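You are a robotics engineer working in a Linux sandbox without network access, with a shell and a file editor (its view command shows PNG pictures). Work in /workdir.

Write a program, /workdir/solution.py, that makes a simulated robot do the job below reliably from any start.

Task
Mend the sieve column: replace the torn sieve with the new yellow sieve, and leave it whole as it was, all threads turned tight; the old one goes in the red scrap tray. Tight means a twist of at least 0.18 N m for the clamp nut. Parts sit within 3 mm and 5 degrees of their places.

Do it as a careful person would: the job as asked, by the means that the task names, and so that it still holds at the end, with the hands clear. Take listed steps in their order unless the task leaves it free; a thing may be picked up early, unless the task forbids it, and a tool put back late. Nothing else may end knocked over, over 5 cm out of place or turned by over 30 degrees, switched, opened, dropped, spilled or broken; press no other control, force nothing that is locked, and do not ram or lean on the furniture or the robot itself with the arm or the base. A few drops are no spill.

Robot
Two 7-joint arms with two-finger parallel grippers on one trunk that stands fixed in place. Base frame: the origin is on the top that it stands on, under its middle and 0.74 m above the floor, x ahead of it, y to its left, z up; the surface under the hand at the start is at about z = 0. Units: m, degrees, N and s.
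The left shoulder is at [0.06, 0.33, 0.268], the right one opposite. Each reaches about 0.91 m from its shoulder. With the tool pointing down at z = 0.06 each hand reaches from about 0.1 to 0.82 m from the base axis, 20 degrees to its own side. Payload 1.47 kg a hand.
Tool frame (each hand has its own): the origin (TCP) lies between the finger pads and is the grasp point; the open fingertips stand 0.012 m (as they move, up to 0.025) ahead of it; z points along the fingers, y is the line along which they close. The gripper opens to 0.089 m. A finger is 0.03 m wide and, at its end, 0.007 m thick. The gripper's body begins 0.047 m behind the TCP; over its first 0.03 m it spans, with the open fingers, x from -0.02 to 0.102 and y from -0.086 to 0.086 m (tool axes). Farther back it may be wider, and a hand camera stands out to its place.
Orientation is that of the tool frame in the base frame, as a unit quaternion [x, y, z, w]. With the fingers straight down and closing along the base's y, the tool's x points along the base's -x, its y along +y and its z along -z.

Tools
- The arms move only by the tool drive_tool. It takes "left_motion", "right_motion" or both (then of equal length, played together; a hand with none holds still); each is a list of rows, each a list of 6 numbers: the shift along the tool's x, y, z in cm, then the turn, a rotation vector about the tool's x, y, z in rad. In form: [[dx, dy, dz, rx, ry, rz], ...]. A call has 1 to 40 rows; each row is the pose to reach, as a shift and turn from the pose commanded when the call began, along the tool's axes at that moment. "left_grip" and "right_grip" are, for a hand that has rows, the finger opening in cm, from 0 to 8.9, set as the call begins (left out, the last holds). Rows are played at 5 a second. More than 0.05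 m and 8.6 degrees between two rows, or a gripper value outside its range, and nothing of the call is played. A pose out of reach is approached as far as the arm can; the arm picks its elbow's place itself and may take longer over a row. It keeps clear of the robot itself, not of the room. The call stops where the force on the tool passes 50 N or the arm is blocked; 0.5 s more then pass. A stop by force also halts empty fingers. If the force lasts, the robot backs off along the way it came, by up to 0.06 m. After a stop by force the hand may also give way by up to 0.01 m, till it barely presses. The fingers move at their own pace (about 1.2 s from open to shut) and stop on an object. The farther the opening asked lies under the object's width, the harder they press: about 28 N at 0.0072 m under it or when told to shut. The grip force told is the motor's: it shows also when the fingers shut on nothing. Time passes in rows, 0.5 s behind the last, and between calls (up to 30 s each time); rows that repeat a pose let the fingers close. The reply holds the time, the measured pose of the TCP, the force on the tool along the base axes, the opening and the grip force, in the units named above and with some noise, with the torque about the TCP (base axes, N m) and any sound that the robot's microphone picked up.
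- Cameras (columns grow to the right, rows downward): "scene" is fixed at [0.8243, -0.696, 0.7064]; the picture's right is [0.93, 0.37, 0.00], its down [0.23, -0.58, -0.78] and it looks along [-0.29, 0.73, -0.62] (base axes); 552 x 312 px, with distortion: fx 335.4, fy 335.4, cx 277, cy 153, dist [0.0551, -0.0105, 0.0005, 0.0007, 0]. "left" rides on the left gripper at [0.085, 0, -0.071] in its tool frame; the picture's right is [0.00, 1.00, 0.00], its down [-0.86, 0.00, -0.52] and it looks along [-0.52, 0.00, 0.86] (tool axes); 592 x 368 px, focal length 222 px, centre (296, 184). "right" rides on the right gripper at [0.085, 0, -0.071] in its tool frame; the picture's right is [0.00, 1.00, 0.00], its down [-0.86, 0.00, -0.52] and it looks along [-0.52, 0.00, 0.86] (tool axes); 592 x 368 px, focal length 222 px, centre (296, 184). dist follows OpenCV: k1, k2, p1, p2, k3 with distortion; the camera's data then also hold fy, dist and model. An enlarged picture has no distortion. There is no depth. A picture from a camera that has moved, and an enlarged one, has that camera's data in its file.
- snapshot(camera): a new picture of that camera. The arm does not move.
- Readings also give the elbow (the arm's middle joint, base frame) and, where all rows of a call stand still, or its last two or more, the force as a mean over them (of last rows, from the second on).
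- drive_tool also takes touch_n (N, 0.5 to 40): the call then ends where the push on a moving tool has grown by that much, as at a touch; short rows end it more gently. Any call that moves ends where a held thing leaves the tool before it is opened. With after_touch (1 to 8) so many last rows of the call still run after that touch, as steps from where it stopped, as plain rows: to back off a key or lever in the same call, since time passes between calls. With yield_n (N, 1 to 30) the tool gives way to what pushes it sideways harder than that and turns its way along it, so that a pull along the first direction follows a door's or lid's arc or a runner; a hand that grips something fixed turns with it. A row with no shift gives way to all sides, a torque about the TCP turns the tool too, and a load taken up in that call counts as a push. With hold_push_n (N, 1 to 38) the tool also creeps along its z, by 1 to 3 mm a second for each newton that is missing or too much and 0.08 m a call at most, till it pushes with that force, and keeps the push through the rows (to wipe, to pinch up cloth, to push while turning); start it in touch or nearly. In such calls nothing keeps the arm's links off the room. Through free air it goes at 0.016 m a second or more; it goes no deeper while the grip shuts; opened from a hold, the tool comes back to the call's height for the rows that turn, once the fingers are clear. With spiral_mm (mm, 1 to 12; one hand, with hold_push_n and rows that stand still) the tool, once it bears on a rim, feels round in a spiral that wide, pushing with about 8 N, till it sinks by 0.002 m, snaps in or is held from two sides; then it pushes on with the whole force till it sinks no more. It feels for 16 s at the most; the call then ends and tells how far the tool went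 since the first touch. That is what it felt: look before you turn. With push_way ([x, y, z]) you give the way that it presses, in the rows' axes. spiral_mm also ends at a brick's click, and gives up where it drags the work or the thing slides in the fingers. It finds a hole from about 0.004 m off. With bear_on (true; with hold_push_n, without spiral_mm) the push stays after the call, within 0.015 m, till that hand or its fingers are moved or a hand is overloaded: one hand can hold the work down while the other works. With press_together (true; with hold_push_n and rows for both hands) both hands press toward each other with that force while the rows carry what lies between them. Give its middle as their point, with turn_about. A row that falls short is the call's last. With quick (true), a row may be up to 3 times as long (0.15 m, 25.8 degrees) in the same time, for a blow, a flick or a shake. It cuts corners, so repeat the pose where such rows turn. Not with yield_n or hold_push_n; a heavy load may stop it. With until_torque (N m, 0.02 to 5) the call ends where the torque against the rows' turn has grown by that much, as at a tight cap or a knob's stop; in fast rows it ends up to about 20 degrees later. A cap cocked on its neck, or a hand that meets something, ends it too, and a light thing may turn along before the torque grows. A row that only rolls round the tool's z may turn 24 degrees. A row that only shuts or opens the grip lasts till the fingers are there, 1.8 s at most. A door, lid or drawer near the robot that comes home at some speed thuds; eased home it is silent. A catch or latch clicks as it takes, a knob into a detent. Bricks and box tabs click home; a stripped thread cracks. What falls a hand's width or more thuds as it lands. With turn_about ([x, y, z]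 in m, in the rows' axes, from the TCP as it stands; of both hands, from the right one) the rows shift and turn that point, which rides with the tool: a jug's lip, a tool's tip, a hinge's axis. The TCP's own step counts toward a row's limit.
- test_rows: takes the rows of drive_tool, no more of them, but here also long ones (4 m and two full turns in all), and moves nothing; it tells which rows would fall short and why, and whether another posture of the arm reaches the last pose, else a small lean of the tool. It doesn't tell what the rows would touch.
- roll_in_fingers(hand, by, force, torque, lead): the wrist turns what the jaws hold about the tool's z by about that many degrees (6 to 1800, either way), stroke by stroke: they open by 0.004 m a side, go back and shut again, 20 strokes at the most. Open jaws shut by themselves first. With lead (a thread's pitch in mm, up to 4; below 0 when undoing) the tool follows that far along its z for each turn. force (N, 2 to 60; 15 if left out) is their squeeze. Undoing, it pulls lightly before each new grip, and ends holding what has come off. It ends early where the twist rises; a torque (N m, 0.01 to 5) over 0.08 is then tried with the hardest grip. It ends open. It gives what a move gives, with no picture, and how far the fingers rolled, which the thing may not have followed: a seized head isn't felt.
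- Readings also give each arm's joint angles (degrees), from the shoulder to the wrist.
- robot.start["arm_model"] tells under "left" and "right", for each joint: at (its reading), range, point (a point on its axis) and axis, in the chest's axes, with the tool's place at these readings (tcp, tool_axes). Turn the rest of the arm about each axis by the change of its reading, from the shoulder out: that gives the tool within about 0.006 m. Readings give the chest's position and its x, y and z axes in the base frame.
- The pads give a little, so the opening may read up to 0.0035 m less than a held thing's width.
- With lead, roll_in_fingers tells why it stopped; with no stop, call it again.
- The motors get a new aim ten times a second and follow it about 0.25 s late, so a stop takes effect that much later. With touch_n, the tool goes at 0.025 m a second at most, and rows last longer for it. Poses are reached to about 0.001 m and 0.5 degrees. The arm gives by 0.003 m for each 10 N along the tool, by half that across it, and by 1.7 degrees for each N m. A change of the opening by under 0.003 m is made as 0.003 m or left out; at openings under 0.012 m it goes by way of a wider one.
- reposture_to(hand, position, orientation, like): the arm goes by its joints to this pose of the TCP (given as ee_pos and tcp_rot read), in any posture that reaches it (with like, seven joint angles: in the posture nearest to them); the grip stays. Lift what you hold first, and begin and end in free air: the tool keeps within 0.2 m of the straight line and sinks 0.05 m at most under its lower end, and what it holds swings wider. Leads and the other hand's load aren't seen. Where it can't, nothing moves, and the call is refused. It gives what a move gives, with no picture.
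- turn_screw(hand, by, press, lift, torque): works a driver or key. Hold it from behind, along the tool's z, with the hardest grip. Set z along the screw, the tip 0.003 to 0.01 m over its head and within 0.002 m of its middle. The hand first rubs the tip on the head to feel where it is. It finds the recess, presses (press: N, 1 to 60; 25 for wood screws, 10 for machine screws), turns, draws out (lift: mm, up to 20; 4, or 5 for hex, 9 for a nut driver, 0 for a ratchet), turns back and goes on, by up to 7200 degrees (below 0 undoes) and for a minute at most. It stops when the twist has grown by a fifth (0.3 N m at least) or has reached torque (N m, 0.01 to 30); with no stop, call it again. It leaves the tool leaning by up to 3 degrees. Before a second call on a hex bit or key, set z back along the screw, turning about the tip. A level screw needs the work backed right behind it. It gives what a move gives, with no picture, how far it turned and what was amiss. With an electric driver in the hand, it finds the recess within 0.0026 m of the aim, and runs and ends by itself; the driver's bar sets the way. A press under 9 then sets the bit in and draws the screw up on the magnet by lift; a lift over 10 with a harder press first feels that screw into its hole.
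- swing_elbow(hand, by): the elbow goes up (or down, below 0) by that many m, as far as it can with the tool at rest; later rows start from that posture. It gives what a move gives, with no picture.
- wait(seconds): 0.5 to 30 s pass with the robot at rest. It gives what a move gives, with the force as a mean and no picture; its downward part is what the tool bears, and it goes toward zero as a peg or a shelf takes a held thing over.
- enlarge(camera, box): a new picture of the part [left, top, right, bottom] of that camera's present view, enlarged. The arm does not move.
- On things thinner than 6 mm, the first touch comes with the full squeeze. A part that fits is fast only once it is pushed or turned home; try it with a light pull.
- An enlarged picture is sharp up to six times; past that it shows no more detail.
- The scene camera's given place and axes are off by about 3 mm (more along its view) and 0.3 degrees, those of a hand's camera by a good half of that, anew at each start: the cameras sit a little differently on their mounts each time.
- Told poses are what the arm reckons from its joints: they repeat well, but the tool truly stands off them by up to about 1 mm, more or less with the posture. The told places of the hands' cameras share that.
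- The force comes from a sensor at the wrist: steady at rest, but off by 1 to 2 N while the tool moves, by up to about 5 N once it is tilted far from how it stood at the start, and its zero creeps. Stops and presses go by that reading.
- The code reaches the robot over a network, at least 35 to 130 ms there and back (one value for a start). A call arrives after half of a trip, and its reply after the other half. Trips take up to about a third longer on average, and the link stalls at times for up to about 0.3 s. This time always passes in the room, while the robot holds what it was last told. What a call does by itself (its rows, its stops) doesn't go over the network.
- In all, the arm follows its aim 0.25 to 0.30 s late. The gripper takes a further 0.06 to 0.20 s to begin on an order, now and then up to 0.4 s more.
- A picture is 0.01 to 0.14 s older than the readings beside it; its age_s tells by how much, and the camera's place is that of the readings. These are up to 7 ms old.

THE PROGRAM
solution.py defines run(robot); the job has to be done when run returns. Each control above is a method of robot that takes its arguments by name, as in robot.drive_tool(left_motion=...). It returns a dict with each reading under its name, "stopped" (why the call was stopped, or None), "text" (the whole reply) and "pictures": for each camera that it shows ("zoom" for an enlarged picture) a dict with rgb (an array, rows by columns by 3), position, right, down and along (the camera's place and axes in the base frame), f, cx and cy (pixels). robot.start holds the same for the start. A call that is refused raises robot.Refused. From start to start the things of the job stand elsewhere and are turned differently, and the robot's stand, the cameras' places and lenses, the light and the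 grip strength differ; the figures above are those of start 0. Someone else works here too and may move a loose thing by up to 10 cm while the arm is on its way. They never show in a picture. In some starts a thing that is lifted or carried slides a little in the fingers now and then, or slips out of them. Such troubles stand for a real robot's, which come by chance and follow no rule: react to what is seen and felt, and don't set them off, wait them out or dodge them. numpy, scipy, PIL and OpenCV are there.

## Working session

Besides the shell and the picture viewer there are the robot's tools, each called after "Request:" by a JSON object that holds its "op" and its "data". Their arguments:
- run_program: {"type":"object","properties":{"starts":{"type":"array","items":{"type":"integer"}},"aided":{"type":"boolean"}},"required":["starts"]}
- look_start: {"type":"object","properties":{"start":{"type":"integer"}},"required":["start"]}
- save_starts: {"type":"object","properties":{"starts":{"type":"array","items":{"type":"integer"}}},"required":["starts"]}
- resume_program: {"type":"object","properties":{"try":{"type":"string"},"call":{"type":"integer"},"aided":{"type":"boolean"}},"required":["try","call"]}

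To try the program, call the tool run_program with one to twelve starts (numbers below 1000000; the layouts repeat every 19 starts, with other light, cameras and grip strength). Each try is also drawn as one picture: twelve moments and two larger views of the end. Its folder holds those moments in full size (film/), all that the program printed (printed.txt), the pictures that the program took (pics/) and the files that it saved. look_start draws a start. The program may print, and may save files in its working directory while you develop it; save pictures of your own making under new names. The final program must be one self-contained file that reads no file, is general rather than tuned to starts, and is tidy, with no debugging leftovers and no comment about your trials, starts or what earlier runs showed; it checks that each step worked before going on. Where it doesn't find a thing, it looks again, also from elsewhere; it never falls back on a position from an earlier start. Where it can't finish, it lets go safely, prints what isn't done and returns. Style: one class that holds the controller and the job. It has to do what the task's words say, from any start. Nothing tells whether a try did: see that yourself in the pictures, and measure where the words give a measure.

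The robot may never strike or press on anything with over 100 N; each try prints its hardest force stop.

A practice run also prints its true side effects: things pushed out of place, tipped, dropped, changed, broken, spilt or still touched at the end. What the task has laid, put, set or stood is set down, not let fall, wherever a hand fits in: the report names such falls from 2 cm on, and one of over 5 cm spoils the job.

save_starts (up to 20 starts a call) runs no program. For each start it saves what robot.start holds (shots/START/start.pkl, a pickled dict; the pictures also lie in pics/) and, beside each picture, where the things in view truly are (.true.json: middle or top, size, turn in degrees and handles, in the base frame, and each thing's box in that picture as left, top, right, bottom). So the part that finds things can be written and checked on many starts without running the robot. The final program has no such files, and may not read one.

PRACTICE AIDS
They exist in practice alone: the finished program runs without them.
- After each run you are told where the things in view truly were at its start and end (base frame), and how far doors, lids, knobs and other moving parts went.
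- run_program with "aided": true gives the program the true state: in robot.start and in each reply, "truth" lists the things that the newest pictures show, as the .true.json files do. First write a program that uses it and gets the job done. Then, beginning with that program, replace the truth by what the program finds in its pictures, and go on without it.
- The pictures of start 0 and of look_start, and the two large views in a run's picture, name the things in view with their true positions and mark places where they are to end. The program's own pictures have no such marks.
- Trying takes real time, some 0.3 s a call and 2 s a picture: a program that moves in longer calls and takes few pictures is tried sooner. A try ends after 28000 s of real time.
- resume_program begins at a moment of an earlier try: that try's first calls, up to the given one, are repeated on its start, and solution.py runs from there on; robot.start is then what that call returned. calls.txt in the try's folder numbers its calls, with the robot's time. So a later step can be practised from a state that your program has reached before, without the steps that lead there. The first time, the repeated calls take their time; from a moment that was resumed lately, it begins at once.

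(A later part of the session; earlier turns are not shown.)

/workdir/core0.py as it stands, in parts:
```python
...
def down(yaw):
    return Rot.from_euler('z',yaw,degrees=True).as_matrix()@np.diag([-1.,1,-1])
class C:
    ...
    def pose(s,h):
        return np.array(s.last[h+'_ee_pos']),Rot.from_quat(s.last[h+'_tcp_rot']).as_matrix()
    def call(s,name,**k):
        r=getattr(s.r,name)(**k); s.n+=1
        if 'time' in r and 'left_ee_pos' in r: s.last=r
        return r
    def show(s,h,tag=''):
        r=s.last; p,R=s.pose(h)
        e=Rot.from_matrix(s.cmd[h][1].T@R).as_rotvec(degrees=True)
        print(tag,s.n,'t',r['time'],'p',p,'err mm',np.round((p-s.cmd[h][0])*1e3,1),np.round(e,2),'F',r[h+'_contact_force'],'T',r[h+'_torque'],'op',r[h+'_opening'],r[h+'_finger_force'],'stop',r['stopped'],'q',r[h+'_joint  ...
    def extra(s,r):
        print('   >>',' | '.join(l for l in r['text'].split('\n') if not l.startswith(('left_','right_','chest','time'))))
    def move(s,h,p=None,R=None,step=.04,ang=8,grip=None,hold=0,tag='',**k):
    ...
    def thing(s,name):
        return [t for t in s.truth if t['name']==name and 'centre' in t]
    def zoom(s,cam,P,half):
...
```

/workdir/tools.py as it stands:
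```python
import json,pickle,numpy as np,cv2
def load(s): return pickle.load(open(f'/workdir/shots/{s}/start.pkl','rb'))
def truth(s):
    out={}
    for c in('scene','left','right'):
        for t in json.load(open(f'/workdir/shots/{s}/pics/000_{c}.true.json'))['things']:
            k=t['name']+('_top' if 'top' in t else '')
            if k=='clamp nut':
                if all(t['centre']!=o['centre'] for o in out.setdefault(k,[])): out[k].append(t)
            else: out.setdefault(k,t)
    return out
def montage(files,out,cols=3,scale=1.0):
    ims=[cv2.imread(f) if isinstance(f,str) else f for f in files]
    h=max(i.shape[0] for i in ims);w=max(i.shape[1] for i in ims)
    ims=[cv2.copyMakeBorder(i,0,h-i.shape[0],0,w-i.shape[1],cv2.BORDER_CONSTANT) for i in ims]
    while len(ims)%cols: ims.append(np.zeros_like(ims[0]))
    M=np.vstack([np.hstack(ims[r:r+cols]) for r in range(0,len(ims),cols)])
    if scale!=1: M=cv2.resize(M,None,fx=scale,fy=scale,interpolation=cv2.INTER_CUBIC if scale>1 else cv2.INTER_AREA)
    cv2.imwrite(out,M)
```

Request:
{"op": "run_program", "data": {"starts": [1], "aided": true}}

```text
start 1: the program ran to its end; ended at 226 s after 21 calls; force stops 0; side effects: sieves nut b is still touched; picture: runs/004_start1/film.png
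truly, at the start (base frame, m): sieve clamp middle [0.535, 0.098, 0.091], turned 138.0 degrees; white fines pan middle [0.535, 0.098, 0.029], turned 138.0 degrees; blue sieve middle [0.535, 0.098, 0.053], turned 138.0 degrees; green sieve middle [0.535, 0.098, 0.077], turned 138.0 degrees; yellow sieve middle [0.508, 0.324, 0.021], turned 90.0 degrees; red sieve middle [0.535, 0.098, 0.125], turned 138.0 degrees; sieve cover middle [0.535, 0.098, 0.146], turned 138.0 degrees; clamp bar middle [0.535, 0.098, 0.164], turned 138.0 degrees; clamp nut middle [0.584, 0.053, 0.179], turned 138.0 degrees; clamp nut middle [0.486, 0.142, 0.179], turned 138.0 degrees; torn sieve middle [0.535, 0.098, 0.101], turned 138.0 degrees; red scrap tray top [0.493, -0.278, 0.004], turned 85.0 degrees; leaflet middle [0.21, 0.023, 0.133], turned 97.0 degrees; drying pan middle [0.26, -0.265, 0.012], turned -79.0 degrees; red scrap tray middle [0.493, -0.278, 0.015], turned 85.0 degrees
truly, at the end (base frame, m): sieve clamp middle [0.535, 0.098, 0.091], turned 138.0 degrees; white fines pan middle [0.535, 0.098, 0.029], turned 138.0 degrees; blue sieve middle [0.535, 0.098, 0.053], turned 138.0 degrees; green sieve middle [0.535, 0.098, 0.077], turned 138.0 degrees; yellow sieve middle [0.508, 0.324, 0.021], turned 90.0 degrees; red sieve middle [0.535, 0.098, 0.125], turned 138.0 degrees; sieve cover middle [0.535, 0.098, 0.146], turned 138.0 degrees; clamp bar middle [0.535, 0.098, 0.164], turned 138.0 degrees; clamp nut middle [0.584, 0.053, 0.179], turned 138.0 degrees; clamp nut middle [0.486, 0.143, 0.193], turned 40.0 degrees; torn sieve middle [0.535, 0.098, 0.101], turned 138.0 degrees; red scrap tray top [0.493, -0.278, 0.004], turned 85.0 degrees; sieve board middle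 [0.47, 0.36, 0.007], turned 90.0 degrees; leaflet middle [0.21, 0.023, 0.133], turned 97.0 degrees; drying pan middle [0.26, -0.265, 0.012], turned -79.0 degrees; red scrap tray middle [0.493, -0.278, 0.015], turned 85.0 degrees
138.0, 0, [0.169, 0.19]), ([0.486, 0.142, 0.181], 137.0, 0, [0.17, 0.191])]
roll 10 t 68.8 p [0.4862 0.1424 0.2007] err mm [0.2 0.4 2.7] [  -0.35   -0.55 -179.64] F [-0.1, 0.0, 0.2] T [0.0, -0.02, -0.01] op 0.0416 0.0 stop None q [36.8, 1.2, -13.1, 120.1, 0.4, 59.0, 71.1]
   >> fingers rolled: -360.0 | strokes: 3
[([0.535, 0.098, 0.091], 138.0, 0, [0.0, 0.183]), ([0.584, 0.053, 0.179], 138.0, 0, [0.169, 0.19]), ([0.486, 0.142, 0.182], 137.0, 0, [0.171, 0.192])]
roll 12 t 103.2 p [0.4863 0.1421 0.2025] err mm [0.3 0.1 4.5] [  -1.3    -0.18 -179.79] F [-0.1, 0.2, 0.0] T [-0.03, -0.03, 0.0] op 0.0416 0.0 stop None q [26.0, 1.1, -2.5, 120.0, 0.8, 59.3, 70.8]
   >> fingers rolled: -360.0 | strokes: 3
[([0.535, 0.098, 0.091], 138.0, 0, [0.0, 0.183]), ([0.584, 0.053, 0.179], 138.0, 0, [0.169, 0.19]), ([0.486, 0.142, 0.183], 137.0, 0, [0.173, 0.194])]
roll 14 t 137.5 p [0.4862 0.1426 0.2031] err mm [0.2 0.6 5.1] [  -1.8     0.96 -179.27] F [0.1, 0.3, 0.2] T [-0.05, 0.0, 0.0] op 0.0416 0.0 stop None q [20.2, 0.6, 3.0, 120.5, 1.4, 58.7, 69.8]
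   >> fingers rolled: -360.0 | strokes: 3
[([0.535, 0.098, 0.091], 138.0, 0, [0.0, 0.183]), ([0.584, 0.053, 0.179], 138.0, 0, [0.169, 0.19]), ([0.486, 0.142, 0.184], 137.0, 0, [0.174, 0.195])]
roll 16 t 171.7 p [0.4863 0.143  0.2043] err mm [0.3 1.  6.3] [  -1.99    2.26 -179.41] F [0.1, -0.1, 0.4] T [0.0, 0.0, 0.0] op 0.0416 0.0 stop None q [16.8, 0.0, 6.2, 121.3, 1.9, 57.8, 69.5]
   >> fingers rolled: -360.0 | strokes: 3
[([0.535, 0.098, 0.091], 138.0, 0, [0.0, 0.183]), ([0.584, 0.053, 0.179], 138.0, 0, [0.169, 0.19]), ([0.486, 0.142, 0.186], 137.0, 0, [0.175, 0.196])]
roll 18 t 206.3 p [0.4865 0.143  0.2048] err mm [0.5 1.  6.8] [  -2.04    2.82 -179.51] F [-0.2, 0.0, 0.4] T [-0.01, -0.03, 0.0] op 0.0416 0.0 stop None q [14.8, -0.3, 8.1, 121.5, 2.2, 57.5, 69.2]
   >> fingers rolled: -360.0 | strokes: 3
[([0.535, 0.098, 0.091], 138.0, 0, [0.0, 0.183]), ([0.584, 0.053, 0.179], 138.0, 0, [0.169, 0.19]), ([0.486, 0.142, 0.187], 140.0, 0, [0.176, 0.197])]
roll 20 t 225.6 p [0.4861 0.1433 0.2114] err mm [ 0.1  1.3 13.4] [  2.36  -0.81 100.45] F [0.1, 0.0, 0.3] T [0.0, 0.02, 0.0] op 0.0282 27.8 stop it has come off its thread and is still held q [13.4, -0.8, 9.4, 121.0, 2.1, 58.5, 149.4]
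   >> fingers rolled: -260.0 | strokes: 2 | stopped: it has come off its thread and is still held
[([0.535, 0.098, 0.091], 138.0, 0, [0.0, 0.183]), ([0.584, 0.053, 0.179], 138.0, 0, [0.169, 0.19]), ([0.486, 0.143, 0.193], 40.0, 5, [0.181, 0.205])]
```

```bash
cd /workdir; head -30 runs/004_start1/printed.txt; python3 -c "
from tools import *;import glob
f=sorted(glob.glob('runs/004_start1/pics/*.png'))[3:]
montage(f[:4]+f[-2:],'v/m.png')"
```

```text
move 1 t 3.0 p [ 0.3497 -0.2503  0.3601] err mm [-0.3 -0.3  0.1] [ 0.08 -0.08  0.16] F [-0.1, -0.1, 0.0] T [0.01, -0.01, 0.0] op 0.089 0.0 stop None q [28.5, -34.5, -9.0, 125.6, -5.1, 88.6, -68.5]
time: 3.0
left_ee_pos: [0.3285, 0.2132, 0.4363]
left_tcp_rot: [0.001, 1.0, 0.0, -0.001]
left_contact_force: [0.1, 0.1, -0.1]
left_torque: [-0.01, 0.01, 0.0]
left_opening: 0.089
left_finger_force: 0.1
left_joint angles: [80.0, -40.8, -30.9, 109.5, -20.4, 106.0, -130.3]
left_elbow: [0.0588, 0.49, 0.5191]
right_ee_pos: [0.3497, -0.2503, 0.3601]
right_tcp_rot: [0.708, 0.706, -0.001, 0.0]
right_contact_force: [-0.1, -0.1, 0.0]
right_torque: [0.01, -0.01, 0.0]
right_opening: 0.089
right_finger_force: 0.0
right_joint angles: [28.5, -34.5, -9.0, 125.6, -5.1, 88.6, -68.5]
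right_elbow: [-0.044, -0.3961, 0.539]
right joints allow a turn about the tool's z of: [330.0, -190.0]
chest position: [-0.0, -0.0002, 0.268]
chest axes: [[1.0, 0.0, 0.0], [0.0, 1.0, 0.0], [0.0, 0.0, 1.0]]
move 2 t 5.0 p [0.4867 0.1427 0.2507] err mm [0.7 0.7 0.7] [-0.3   0.12 -0.16] F [0.4, 0.1, 0.0] T [-0.01, 0.05, 0.0] op 0.0451 0.1 stop None q [76.5, -2.1, -52.1, 114.5, -1.8, 67.1, -106.7]
move 3 t 6.2 p [0.4864 0.143  0.1982] err mm [0.4 1.  0.2] [-0.2   0.16 -0.16] F [0.1, 0.1, 0.2] T [-0.02, 0.01, 0.01] op 0.0451 0.0 stop None q [74.9, 1.9, -51.7, 120.6, 1.8, 58.4, -109.6]
move 5 t 8.2 p [0.4865 0.1427 0.1981] err mm [0.5 0.7 0.1] [-0.05  0.1  -0.16] F [0.3, 0.1, 0.1] T [-0.2, -0.24, -0.07] op 0.0282 24.8 stop None q [75.0, 1.9, -51.7, 120.6, 1.8, 58.3, -109.6]
roll 8 t 33.3 p [0.486  0.1416 0.1996] err mm [ 0.  -0.4  1.6] [   0.06   -0.57 -179.8 ] F [0.4, 0.5, -0.1] T [-0.09, 0.07, 0.0] op 0.0416 0.1 stop None q [55.4, 1.4, -31.7, 120.3, 0.7, 58.8, 71.2]
   >> fingers rolled: -360.0 | strokes: 3
[([0.535, 0.098, 0.091], 138.0, 0, [0.0, 0.183]), ([0.584, 0.053, 0.179], 138.0, 0, [0.169, 0.19]), ([0.486, 0.142, 0.181], 137.0, 0, [0.17, 0.191])]
roll 10 t 68.8 p [0.4862 0.1424 0.2007] err mm [0.2 0.4 2.7] [  -0.35   -0.55 -179.64] F [-0.1, 0.0, 0.2] T [0.0, -0.02, -0.01] op 0.0416 0.0 stop None q [36.8, 1.2, -13.1, 120.1, 0.4, 59.0, 71.1]
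   >> fingers rolled: -360.0 | strokes: 3
[([0.535, 0.098, 0.091], 138.0, 0, [0.0, 0.183]), ([0.584, 0.053, 0.179], 138.0, 0, [0.169, 0.19]), ([0.486, 0.142, 0.182], 137.0, 0, [0.171, 0.192])]
```

View /workdir/v/m.png

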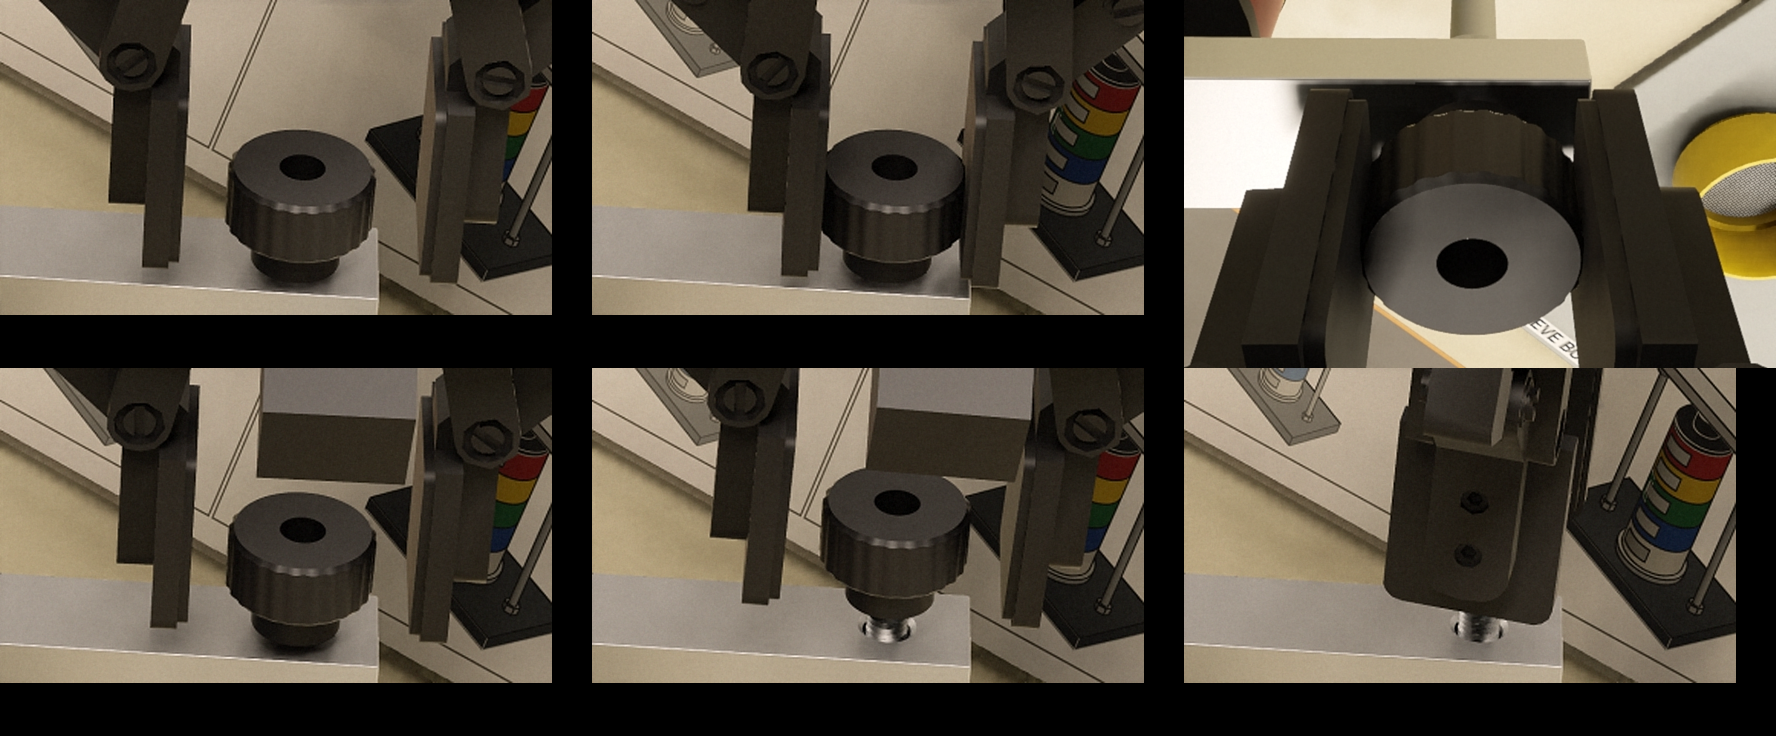

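```bash
cd /workdir; cat >> core0.py <<'E'
    def roll(s,h,deg,dz,grip=None,pre=0,step=24,tag='roll',post=0,**k):
        """deg>0: tighten (about tool z); dz along the tool's z"""
        p0,R0=s.cmd[h]; n=int(np.ceil(abs(deg)/step))
        rows=[[0.]*6]*pre+[[0,0,dz*100*i/n,0,0,float(np.radians(deg)*i/n)] for i in range(1,n+1)]
        rows+=[rows[-1]]*post
        k[h+'_motion']=rows
        if grip is not None: k[h+'_grip']=grip*100
        r=s.call('drive_tool',**k)
        s.cmd[h]=(p0+R0[:,2]*dz,R0@Rot.from_euler('z',deg,degrees=True).as_matrix())
        s.show(h,tag)
        if r['stopped']: s.extra(r); s.cmd[h]=s.pose(h)
        return r
    def tr(s,names,P=(.5,.1,.1)):
        z=s.call('snapshot',camera='scene'); s.truth=z['truth']
        print('   TRUTH',[(t['name'],t['centre'],t['yaw'],t['tilt']) for t in z['truth'] if t['name'] in names and 'centre' in t])
E
cat > e1.py <<'E'
def run(robot):
    c=C(robot)
    h='left'
    nuts=[np.array(t['centre']) for t in c.thing('clamp nut')]
    r=c.move('right',[.35,-.25,.36],down(-90))
    n=nuts[1]
    r=c.move(h,[n[0],n[1],.25],down(10),grip=.042)
    r=c.move(h,[n[0],n[1],.199],step=.02,hold=2)
    for i in range(9):
        c.roll(h,-290,-.00125*290/360,grip=.02,pre=4)
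        if i>=6:
            p=c.cmd[h][0].copy()
            r=c.move(h,p+[0,0,.004],step=.001,touch_n=4,tag='pull')
            if not r['stopped']: break
            c.move(h,p)
        c.roll(h,290,0,grip=.042,pre=4,tag='back')
        if i%3==0: c.tr(['clamp nut'])
    c.tr(['clamp nut'])
    c.move(h,c.cmd[h][0]+[0,0,.03],step=.005)
    c.tr(['clamp nut'])
    c.zoom('scene',n,.025)
    c.call('snapshot',camera=h)
E
cat core0.py e1.py > solution.py
```

```text
(no output)
```

Request:
{"op": "run_program", "data": {"starts": [1], "aided": true}}

```text
start 1: the program ran to its end; ended at 80 s after 29 calls; force stops 0; side effects: sieves nut b is still touched; picture: runs/005_start1/film.png
truly, at the start (base frame, m): sieve clamp middle [0.535, 0.098, 0.091], turned 138.0 degrees; white fines pan middle [0.535, 0.098, 0.029], turned 138.0 degrees; blue sieve middle [0.535, 0.098, 0.053], turned 138.0 degrees; green sieve middle [0.535, 0.098, 0.077], turned 138.0 degrees; yellow sieve middle [0.508, 0.324, 0.021], turned 90.0 degrees; red sieve middle [0.535, 0.098, 0.125], turned 138.0 degrees; sieve cover middle [0.535, 0.098, 0.146], turned 138.0 degrees; clamp bar middle [0.535, 0.098, 0.164], turned 138.0 degrees; clamp nut middle [0.584, 0.053, 0.179], turned 138.0 degrees; clamp nut middle [0.486, 0.142, 0.179], turned 138.0 degrees; torn sieve middle [0.535, 0.098, 0.101], turned 138.0 degrees; red scrap tray top [0.493, -0.278, 0.004], turned 85.0 degrees; leaflet middle [0.21, 0.023, 0.133], turned 97.0 degrees; drying pan middle [0.26, -0.265, 0.012], turned -79.0 degrees; red scrap tray middle [0.493, -0.278, 0.015], turned 85.0 degrees
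truly, at the end (base frame, m): sieve clamp middle [0.535, 0.098, 0.091], turned 138.0 degrees; white fines pan middle [0.535, 0.098, 0.029], turned 138.0 degrees; blue sieve middle [0.535, 0.098, 0.053], turned 138.0 degrees; green sieve middle [0.535, 0.098, 0.077], turned 138.0 degrees; yellow sieve middle [0.508, 0.324, 0.021], turned 90.0 degrees; red sieve middle [0.535, 0.098, 0.125], turned 138.0 degrees; sieve cover middle [0.535, 0.098, 0.146], turned 138.0 degrees; clamp bar middle [0.535, 0.098, 0.164], turned 138.0 degrees; clamp nut middle [0.584, 0.053, 0.179], turned 138.0 degrees; clamp nut middle [0.486, 0.142, 0.221], turned -60.0 degrees; torn sieve middle [0.535, 0.098, 0.101], turned 138.0 degrees; red scrap tray top [0.493, -0.278, 0.004], turned 85.0 degrees; sieve board middle [0.47, 0.36, 0.007], turned 90.0 degrees; leaflet middle [0.21, 0.023, 0.133], turned 97.0 degrees; drying pan middle [0.26, -0.265, 0.012], turned -79.0 degrees; red scrap tray middle [0.493, -0.278, 0.015], turned 85.0 degrees
 [90.4, 1.5, -67.1, 120.3, 1.6, 59.0, -147.6]
roll 16 t 56.3 p [0.4864 0.1421 0.2054] err mm [0.4 0.1 0.4] [ 0.1  -0.06 -0.16] F [-1.1, -0.3, 0.1] T [-0.02, -0.07, 0.01] op 0.0272 21.8 stop None q [104.4, 43.1, -97.1, 116.9, 44.6, 75.2, 110.8]
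back 17 t 60.7 p [0.4861 0.1426 0.2053] err mm [0.1 0.6 0.3] [0.23 0.02 0.02] F [-0.1, 0.4, -0.1] T [-0.06, -0.01, 0.0] op 0.0422 0.0 stop None q [87.5, 1.1, -64.1, 120.2, 1.3, 59.2, -147.3]
roll 18 t 65.1 p [0.4863 0.1421 0.2067] err mm [0.3 0.1 0.7] [-0.06 -0.1  -0.41] F [0.4, 0.2, 0.2] T [-0.03, 0.05, -0.03] op 0.0269 21.9 stop None q [94.0, 1.6, -70.7, 120.0, 1.8, 59.5, 142.8]
pull 19 t 66.5 p [0.4862 0.1421 0.2067] err mm [ 0.2  0.1 -3.3] [-0.06 -0.1  -0.25] F [0.0, 0.0, -0.2] T [0.01, 0.01, 0.01] op 0.0269 21.7 stop stopped in row 4 (left hand): the force on the tool changed by as much as was asked; the commanded pose now lies on the row's line, as far along as the tool got q [93.9, 1.5, -70.6, 120.0, 1.7, 59.5, 142.7]
   >> left joints allow a turn about the tool's z of: [310.0, -70.0] | stopped in row 4 (left hand): the force on the tool changed by as much as was asked; the commanded pose now lies on the row's line, as far along as the tool got
move 20 t 67.3 p [0.4862 0.1421 0.2067] err mm [0.2 0.1 0.7] [ 0.  -0.   0.1] F [-1.7, 0.7, 2.9] T [-0.01, 0.02, -0.01] op 0.0269 21.7 stop None q [93.9, 1.6, -70.6, 120.0, 1.8, 59.5, 142.7]
back 21 t 71.7 p [0.4858 0.1423 0.2056] err mm [-0.2  0.3 -0.4] [ 0.05 -0.02  0.38] F [0.1, 0.1, 0.0] T [-0.01, 0.01, 0.0] op 0.0419 0.0 stop None q [72.4, 0.7, -48.8, 120.3, 0.7, 59.2, -146.9]
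   TRUTH [('clamp nut', [0.584, 0.053, 0.179], 138.0, 0), ('clamp nut', [0.486, 0.142, 0.186], 10.0, 0)]
roll 23 t 76.3 p [0.4864 0.1426 0.2065] err mm [ 0.4  0.6 -0.6] [ 0.16  0.04 -0.  ] F [-0.1, 0.2, 0.2] T [-0.04, -0.01, 0.0] op 0.0262 16.8 stop None q [62.2, 0.7, -38.7, 119.9, 0.6, 59.5, 143.5]
pull 24 t 77.9 p [0.486  0.1427 0.2109] err mm [ 0.   0.7 -0.2] [0.16 0.04 0.16] F [-0.2, -0.2, -0.2] T [0.02, -0.01, 0.01] op 0.0262 17.0 stop None q [62.2, 0.3, -38.6, 119.6, 0.3, 60.2, 143.6]
   TRUTH [('clamp nut', [0.584, 0.053, 0.179], 138.0, 0), ('clamp nut', [0.486, 0.142, 0.192], -60.0, 0)]
move 26 t 79.8 p [0.4858 0.1422 0.2408] err mm [-0.2  0.2 -0.3] [0.16 0.04 0.16] F [-0.1, 0.1, -0.3] T [-0.01, -0.01, 0.0] op 0.0262 17.0 stop None q [62.0, -1.6, -37.9, 116.2, -1.0, 65.0, 144.6]
   TRUTH [('clamp nut', [0.584, 0.053, 0.179], 138.0, 0), ('clamp nut', [0.486, 0.142, 0.221], -60.0, 0)]
```

```bash
cd /workdir; cat runs/005_start1/printed.txt | cut -c1-230
```

```text
move 1 t 3.0 p [ 0.3497 -0.2503  0.3601] err mm [-0.3 -0.3  0.1] [ 0.08 -0.08  0.16] F [-0.1, -0.1, 0.0] T [0.01, -0.01, 0.0] op 0.089 0.0 stop None q [28.5, -34.5, -9.0, 125.6, -5.1, 88.6, -68.5]
move 2 t 5.2 p [0.4867 0.1423 0.2504] err mm [0.7 0.3 0.4] [ 0.11  0.01 -0.1 ] F [-0.3, 0.1, 0.0] T [-0.04, -0.05, 0.0] op 0.0416 0.1 stop None q [93.0, -4.0, -67.7, 114.9, -4.0, 66.7, -143.0]
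move 3 t 6.7 p [0.4865 0.1427 0.1995] err mm [0.5 0.7 0.5] [ 0.11  0.01 -0.1 ] F [-0.2, 0.0, 0.1] T [0.0, -0.02, 0.01] op 0.0416 0.0 stop None q [91.2, 2.6, -68.2, 120.7, 2.9, 58.3, -148.4]
roll 4 t 11.3 p [0.4865 0.142  0.2004] err mm [0.5 0.  0.4] [ 0.    0.   -0.25] F [-1.7, -0.3, -0.2] T [-0.14, 0.0, 0.03] op 0.0282 27.0 stop None q [103.0, 49.1, -98.2, 116.7, 49.7, 78.7, 107.6]
back 5 t 15.7 p [0.4861 0.1425 0.2   ] err mm [ 0.1  0.5 -0. ] [0.23 0.02 0.13] F [0.1, 0.1, 0.0] T [-0.02, 0.01, 0.0] op 0.0416 0.0 stop None q [88.6, 1.9, -65.4, 120.8, 2.2, 58.3, -148.2]
   TRUTH [('clamp nut', [0.584, 0.053, 0.179], 138.0, 0), ('clamp nut', [0.486, 0.142, 0.18], 68.0, 0)]
roll 7 t 20.4 p [0.486  0.1424 0.201 ] err mm [ 0.   0.4 -0. ] [-0.17 -0.3  -0.1 ] F [-1.2, 1.3, -0.3] T [-0.13, 0.02, 0.03] op 0.0282 19.5 stop None q [103.5, 47.9, -98.2, 117.1, 48.9, 77.7, 107.9]
back 8 t 24.8 p [0.4862 0.1429 0.2012] err mm [0.2 0.9 0.2] [0.11 0.01 0.24] F [0.0, 0.3, 0.0] T [-0.03, 0.01, 0.01] op 0.0416 0.1 stop None q [91.7, 2.2, -68.7, 120.6, 2.5, 58.6, -148.3]
roll 9 t 29.4 p [0.4862 0.142  0.2022] err mm [0.2 0.  0.2] [ 0.14 -0.21 -0.25] F [-2.2, 0.0, 0.1] T [-0.02, -0.05, -0.02] op 0.0275 24.0 stop None q [103.6, 46.9, -97.9, 116.9, 48.1, 77.3, 108.7]
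back 10 t 33.8 p [0.4861 0.1422 0.2023] err mm [0.1 0.2 0.3] [0.   0.   0.24] F [0.3, 0.3, 0.1] T [-0.04, 0.04, -0.01] op 0.0416 0.1 stop None q [88.3, 1.9, -65.0, 120.4, 1.9, 58.8, -147.9]
roll 11 t 38.5 p [0.4864 0.142  0.2032] err mm [0.4 0.  0.2] [-0.06 -0.1  -0.25] F [-0.5, 0.0, 0.3] T [-0.02, 0.01, -0.03] op 0.0275 21.8 stop None q [103.9, 45.7, -97.6, 116.9, 47.0, 76.6, 109.4]
back 12 t 42.6 p [0.486  0.1422 0.2036] err mm [0.  0.2 0.6] [ 0.12 -0.1   0.13] F [0.0, 0.1, 0.0] T [-0.01, 0.01, 0.01] op 0.0416 0.1 stop None q [88.3, 1.4, -64.8, 120.5, 1.5, 58.8, -147.4]
   TRUTH [('clamp nut', [0.584, 0.053, 0.179], 138.0, 0), ('clamp nut', [0.486, 0.142, 0.183], -141.0, 0)]
roll 14 t 47.3 p [0.4861 0.1424 0.2046] err mm [0.1 0.4 0.6] [ 0.14 -0.21 -0.25] F [-0.4, 1.1, 0.1] T [0.0, -0.03, -0.02] op 0.0275 21.3 stop None q [104.2, 44.4, -97.5, 117.0, 45.9, 75.9, 110.0]
back 15 t 51.7 p [0.4863 0.1428 0.2044] err mm [0.3 0.8 0.4] [0.11 0.01 0.13] F [0.1, 0.3, -0.2] T [-0.04, 0.02, 0.0] op 0.0422 0.0 stop None q [90.4, 1.5, -67.1, 120.3, 1.6, 59.0, -147.6]
roll 16 t 56.3 p [0.4864 0.1421 0.2054] err mm [0.4 0.1 0.4] [ 0.1  -0.06 -0.16] F [-1.1, -0.3, 0.1] T [-0.02, -0.07, 0.01] op 0.0272 21.8 stop None q [104.4, 43.1, -97.1, 116.9, 44.6, 75.2, 110.8]
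back 17 t 60.7 p [0.4861 0.1426 0.2053] err mm [0.1 0.6 0.3] [0.23 0.02 0.02] F [-0.1, 0.4, -0.1] T [-0.06, -0.01, 0.0] op 0.0422 0.0 stop None q [87.5, 1.1, -64.1, 120.2, 1.3, 59.2, -147.3]
roll 18 t 65.1 p [0.4863 0.1421 0.2067] err mm [0.3 0.1 0.7] [-0.06 -0.1  -0.41] F [0.4, 0.2, 0.2] T [-0.03, 0.05, -0.03] op 0.0269 21.9 stop None q [94.0, 1.6, -70.7, 120.0, 1.8, 59.5, 142.8]
pull 19 t 66.5 p [0.4862 0.1421 0.2067] err mm [ 0.2  0.1 -3.3] [-0.06 -0.1  -0.25] F [0.0, 0.0, -0.2] T [0.01, 0.01, 0.01] op 0.0269 21.7 stop stopped in row 4 (left hand): the force on the tool changed by as much as was asked; t
   >> left joints allow a turn about the tool's z of: [310.0, -70.0] | stopped in row 4 (left hand): the force on the tool changed by as much as was asked; the commanded pose now lies on the row's line, as far along as the tool go
move 20 t 67.3 p [0.4862 0.1421 0.2067] err mm [0.2 0.1 0.7] [ 0.  -0.   0.1] F [-1.7, 0.7, 2.9] T [-0.01, 0.02, -0.01] op 0.0269 21.7 stop None q [93.9, 1.6, -70.6, 120.0, 1.8, 59.5, 142.7]
back 21 t 71.7 p [0.4858 0.1423 0.2056] err mm [-0.2  0.3 -0.4] [ 0.05 -0.02  0.38] F [0.1, 0.1, 0.0] T [-0.01, 0.01, 0.0] op 0.0419 0.0 stop None q [72.4, 0.7, -48.8, 120.3, 0.7, 59.2, -146.9]
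   TRUTH [('clamp nut', [0.584, 0.053, 0.179], 138.0, 0), ('clamp nut', [0.486, 0.142, 0.186], 10.0, 0)]
roll 23 t 76.3 p [0.4864 0.1426 0.2065] err mm [ 0.4  0.6 -0.6] [ 0.16  0.04 -0.  ] F [-0.1, 0.2, 0.2] T [-0.04, -0.01, 0.0] op 0.0262 16.8 stop None q [62.2, 0.7, -38.7, 119.9, 0.6, 59.5, 143.5]
pull 24 t 77.9 p [0.486  0.1427 0.2109] err mm [ 0.   0.7 -0.2] [0.16 0.04 0.16] F [-0.2, -0.2, -0.2] T [0.02, -0.01, 0.01] op 0.0262 17.0 stop None q [62.2, 0.3, -38.6, 119.6, 0.3, 60.2, 143.6]
   TRUTH [('clamp nut', [0.584, 0.053, 0.179], 138.0, 0), ('clamp nut', [0.486, 0.142, 0.192], -60.0, 0)]
move 26 t 79.8 p [0.4858 0.1422 0.2408] err mm [-0.2  0.2 -0.3] [0.16 0.04 0.16] F [-0.1, 0.1, -0.3] T [-0.01, -0.01, 0.0] op 0.0262 17.0 stop None q [62.0, -1.6, -37.9, 116.2, -1.0, 65.0, 144.6]
   TRUTH [('clamp nut', [0.584, 0.053, 0.179], 138.0, 0), ('clamp nut', [0.486, 0.142, 0.221], -60.0, 0)]
```

```bash
cd /workdir; python3 - <<'E'
s=open('core0.py').read()
s=s.replace("""        print(tag,s.n,'t',r['time'],'p',p,'err mm',np.round((p-s.cmd[h][0])*1e3,1),np.round(e,2),'F',r[h+'_contact_force'],'T',r[h+'_torque'],'op',r[h+'_opening'],r[h+'_finger_force'],'stop',r['stopped'],'q',r[h+'_joint angles'])""",
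"""        if s.quiet and not r['stopped']: return
        print(tag,s.n,p,'e',np.round((p-s.cmd[h][0])*1e3,1),np.round(e,1),'F',r[h+'_contact_force'],'T',r[h+'_torque'],'op',r[h+'_opening'],r[h+'_finger_force'],'q7',r[h+'_joint angles'][6],(r['stopped'] or '')[:90])""")
s=s.replace("s.n=0","s.n=0; s.quiet=False").replace("if r['stopped']: s.extra(r); s.cmd[h]=s.pose(h)","if r['stopped']: s.cmd[h]=s.pose(h)\n        if 'sound' in r['text'] or 'hear' in r['text']: s.extra(r)")
s+='''    def undo(s,h,n,y0=10):
        s.quiet=True
        s.move(h,[n[0],n[1],.25],down(y0),grip=.042)
        s.move(h,[n[0],n[1],.199],step=.02,hold=2)
        ops=[]
        for i in range(10):
            r=s.roll(h,-290,-.00125*290/360,grip=0,pre=5); ops.append((r[h+'_opening'],r[h+'_finger_force']))
            if i>=7:
                p=s.cmd[h][0].copy()
                r=s.move(h,p+[0,0,.004],step=.001,touch_n=4,tag='pull')
                if not r['stopped']: break
                s.move(h,p)
            s.roll(h,290,0,grip=.042,pre=4,tag='back')
        s.quiet=False; print(ops)
        s.move(h,s.cmd[h][0]+[0,0,.03],step=.005)
        s.roll(h,250,0)
    def setdown(s,h,xy,z,yaw,op):
        s.move(h,[xy[0],xy[1],s.cmd[h][0][2]],down(yaw))
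        s.move(h,[xy[0],xy[1],z+.012])
        s.move(h,[xy[0],xy[1],z-.006],step=.002,touch_n=3,tag='touch')
        s.move(h,grip=op,hold=3)
        s.move(h,s.cmd[h][0]+[0,0,.05])
'''
open('core0.py','w').write(s)
E
cat > e1.py <<'E'
import time
def run(robot):
    t0=time.time()
    c=C(robot)
    h='left'
    nuts=[np.array(t['centre']) for t in c.thing('clamp nut')]
    col=(nuts[0]+nuts[1])/2
    r=c.move('right',[.35,-.25,.36],down(-90))
    for n,xy in zip(nuts[::-1],([.42,.26],[.42,.32])):
        c.undo(h,n)
        c.zoom(h,c.cmd[h][0]-[0,0,.015],.025)
        c.zoom('scene',n,.02)
        c.setdown(h,xy,.036,0,.045)
        c.zoom(h,[*xy,.02],.025)
        c.move(h,[*xy,.25])
    print('real',time.time()-t0)
    c.move(h,[col[0],col[1],.25],down(48))
    for n in nuts: c.zoom(h,n,.018)
    c.move(h,[col[0],col[1],.25],down(138),grip=.04)
    c.move(h,[col[0],col[1],.184],step=.02)
    c.move(h,grip=0,hold=5)
    c.call('snapshot',camera=h)
    c.move(h,[col[0],col[1],.22],step=.002,touch_n=10)
    c.zoom('scene',nuts[1],.02)
    c.zoom('scene',[col[0],col[1],.15],.03)
    c.tr(['clamp bar','clamp nut','sieve cover'])
    c.setdown(h,[.50,.43],.031,90,.04)
    c.call('snapshot',camera=h)
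    c.move(h,[.5,.43,.25])
    c.move(h,[col[0],col[1],.25],down(48),grip=.08)
    c.zoom(h,[col[0],col[1],.15],.04)
    c.zoom(h,nuts[1],.02)
    c.move(h,[col[0],col[1],.22],down(93))
    c.move(h,[col[0],col[1],.139],step=.005,touch_n=4)
    c.zoom('scene',[col[0],col[1],.15],.06)
    c.move(h,grip=0,hold=5)
    c.zoom(h,[col[0],col[1],.14],.045)
    c.move(h,[col[0],col[1],.155],step=.002,touch_n=10)
    c.tr(['red sieve','torn sieve','sieve cover','green sieve'])
    c.zoom('scene',[col[0],col[1],.13],.04)
    print('real',time.time()-t0)
E
cat core0.py e1.py > solution.py
```

```text
(no output)
```

Request:
{"op": "run_program", "data": {"starts": [1], "aided": true}}

```text
start 1: the program ran to its end; ended at 226 s after 88 calls; force stops 0; side effects: sieves red is still touched; sieves cover is still touched; picture: runs/006_start1/film.png
truly, at the start (base frame, m): sieve clamp middle [0.535, 0.098, 0.091], turned 138.0 degrees; white fines pan middle [0.535, 0.098, 0.029], turned 138.0 degrees; blue sieve middle [0.535, 0.098, 0.053], turned 138.0 degrees; green sieve middle [0.535, 0.098, 0.077], turned 138.0 degrees; yellow sieve middle [0.508, 0.324, 0.021], turned 90.0 degrees; red sieve middle [0.535, 0.098, 0.125], turned 138.0 degrees; sieve cover middle [0.535, 0.098, 0.146], turned 138.0 degrees; clamp bar middle [0.535, 0.098, 0.164], turned 138.0 degrees; clamp nut middle [0.584, 0.053, 0.179], turned 138.0 degrees; clamp nut middle [0.486, 0.142, 0.179], turned 138.0 degrees; torn sieve middle [0.535, 0.098, 0.101], turned 138.0 degrees; red scrap tray top [0.493, -0.278, 0.004], turned 85.0 degrees; leaflet middle [0.21, 0.023, 0.133], turned 97.0 degrees; drying pan middle [0.26, -0.265, 0.012], turned -79.0 degrees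; red scrap tray middle [0.493, -0.278, 0.015], turned 85.0 degrees
truly, at the end (base frame, m): sieve clamp middle [0.535, 0.098, 0.091], turned 138.0 degrees; white fines pan middle [0.535, 0.098, 0.029], turned 138.0 degrees; blue sieve middle [0.535, 0.098, 0.053], turned 138.0 degrees; green sieve middle [0.535, 0.098, 0.077], turned 138.0 degrees; yellow sieve middle [0.508, 0.322, 0.021], turned 90.0 degrees; red sieve middle [0.534, 0.098, 0.141], turned 138.0 degrees; sieve cover middle [0.534, 0.098, 0.162], turned 138.0 degrees; clamp bar middle [0.499, 0.431, 0.023], turned 90.0 degrees; clamp nut middle [0.421, 0.32, 0.017], turned 0.0 degrees; clamp nut middle [0.42, 0.255, 0.013], turned -2.0 degrees; torn sieve middle [0.534, 0.098, 0.101], turned 138.0 degrees; red scrap tray top [0.493, -0.278, 0.004], turned 85.0 degrees; sieve board middle [0.47, 0.36, 0.007], turned 90.0 degrees; leaflet middle [0.21, 0.023, 0.133], turned 97.0 degrees; drying pan middle [0.26, -0.265, 0.012], turned -79.0 degrees; red scrap tray middle [0.493, -0.278, 0.015], turned 85.0 degrees
90.0 
move 63 [0.5349 0.0971 0.2484] e [-0.1 -0.4 -1.6] [ 0.1 -0.  -0.3] F [0.1, 0.4, 0.2] T [-0.06, 0.02, 0.0] op 0.0397 0.1 q7 -3.8 
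move 64 [0.5349 0.0969 0.1828] e [-0.1 -0.6 -1.2] [ 0.1 -0.  -0.1] F [0.0, 0.2, 0.2] T [-0.04, -0.01, 0.01] op 0.0397 0.1 q7 -0.2 
move 65 [0.5349 0.0969 0.1828] e [-0.1 -0.6 -1.2] [ 0.1 -0.  -0.1] F [0.2, 0.1, 0.3] T [-0.07, -0.03, 0.02] op 0.024 28.0 q7 -0.2 
move 67 [0.5346 0.0975 0.2193] e [-0.4  0.  -0.7] [ 0.1 -0.  -0.1] F [-0.2, 0.1, -0.9] T [-0.03, -0.03, 0.0] op 0.024 27.6 q7 -2.4 
   TRUTH [('sieve cover', [0.535, 0.098, 0.146], 138.0, 0), ('clamp bar', [0.534, 0.098, 0.2], 138.0, 0), ('clamp nut', [0.421, 0.32, 0.017], 0.0, 0), ('clamp nut', [0.42, 0.255, 0.013], -2.0, 27)]
move 71 [0.499  0.4284 0.2199] e [-1.  -1.6 -0.1] [ 0.   0.  -0.3] F [-0.1, 0.1, -0.5] T [-0.03, -0.02, -0.01] op 0.024 27.6 q7 -105.8 
move 72 [0.5009 0.4295 0.0443] e [ 0.9 -0.5  1.3] [ 0.3  0.5 -0.3] F [-0.1, 0.9, 3.9] T [-0.34, -0.07, 0.02] op 0.024 27.8 q7 -87.4 
touch 73 [0.5001 0.4293 0.042 ] e [ 0.1 -0.7 17. ] [ 0.4  0.2 -0.2] F [0.5, 0.5, 1.4] T [-0.02, -0.02, -0.03] op 0.024 27.4 q7 -86.7 stopped in row 4 (left hand): the force on the tool changed by as much as was asked; the c
move 74 [0.4993 0.4297 0.042 ] e [-0.8  0.4  0. ] [-0.4 -0.2  0. ] F [-0.1, 0.4, 0.5] T [-0.08, -0.02, 0.0] op 0.0403 0.0 q7 -86.3 
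move 75 [0.4991 0.4302 0.0914] e [-1.   0.9 -0.6] [-0.4 -0.2 -0.2] F [0.0, 0.2, 0.1] T [-0.03, 0.02, 0.0] op 0.0403 0.0 q7 -92.5 
move 77 [0.4998 0.4298 0.2497] e [-0.2 -0.2 -0.3] [-0.2 -0.3  0. ] F [0.2, 0.5, 0.0] T [-0.08, 0.03, -0.01] op 0.0403 0.1 q7 -106.8 
move 78 [0.5351 0.0972 0.2468] e [ 0.1 -0.3 -3.2] [-0.7 -0.1 -0.1] F [0.3, 0.5, 0.4] T [-0.09, 0.03, 0.01] op 0.0803 0.0 q7 -91.6 
move 81 [0.5343 0.0974 0.2172] e [-0.7 -0.1 -2.8] [-0.2 -0.4  0. ] F [0.1, 0.3, 0.2] T [-0.05, 0.01, 0.0] op 0.0803 0.0 q7 -47.4 
move 82 [0.5341 0.0976 0.1363] e [-0.9  0.1 -2.7] [-0.2 -0.4  0.1] F [0.2, 0.1, 0.4] T [-0.03, 0.04, 0.0] op 0.0803 0.0 q7 -42.8 
move 84 [0.5342 0.0976 0.1365] e [-0.8  0.1 -2.5] [-0.2 -0.4  0.1] F [0.2, 0.0, 0.6] T [-0.02, 0.01, 0.01] op 0.0602 27.2 q7 -42.8 
move 86 [0.534  0.0975 0.1527] e [-1.   0.  -2.3] [-0.2 -0.4  0.1] F [0.2, 0.2, -0.1] T [-0.04, 0.02, 0.0] op 0.0602 27.0 q7 -43.6 
   TRUTH [('green sieve', [0.535, 0.098, 0.077], 138.0, 0), ('red sieve', [0.534, 0.098, 0.141], 138.0, 0), ('sieve cover', [0.534, 0.098, 0.163], 138.0, 0), ('torn sieve', [0.534, 0.098, 0.101], 138.0, 0)]
real 725.5788924694061
```

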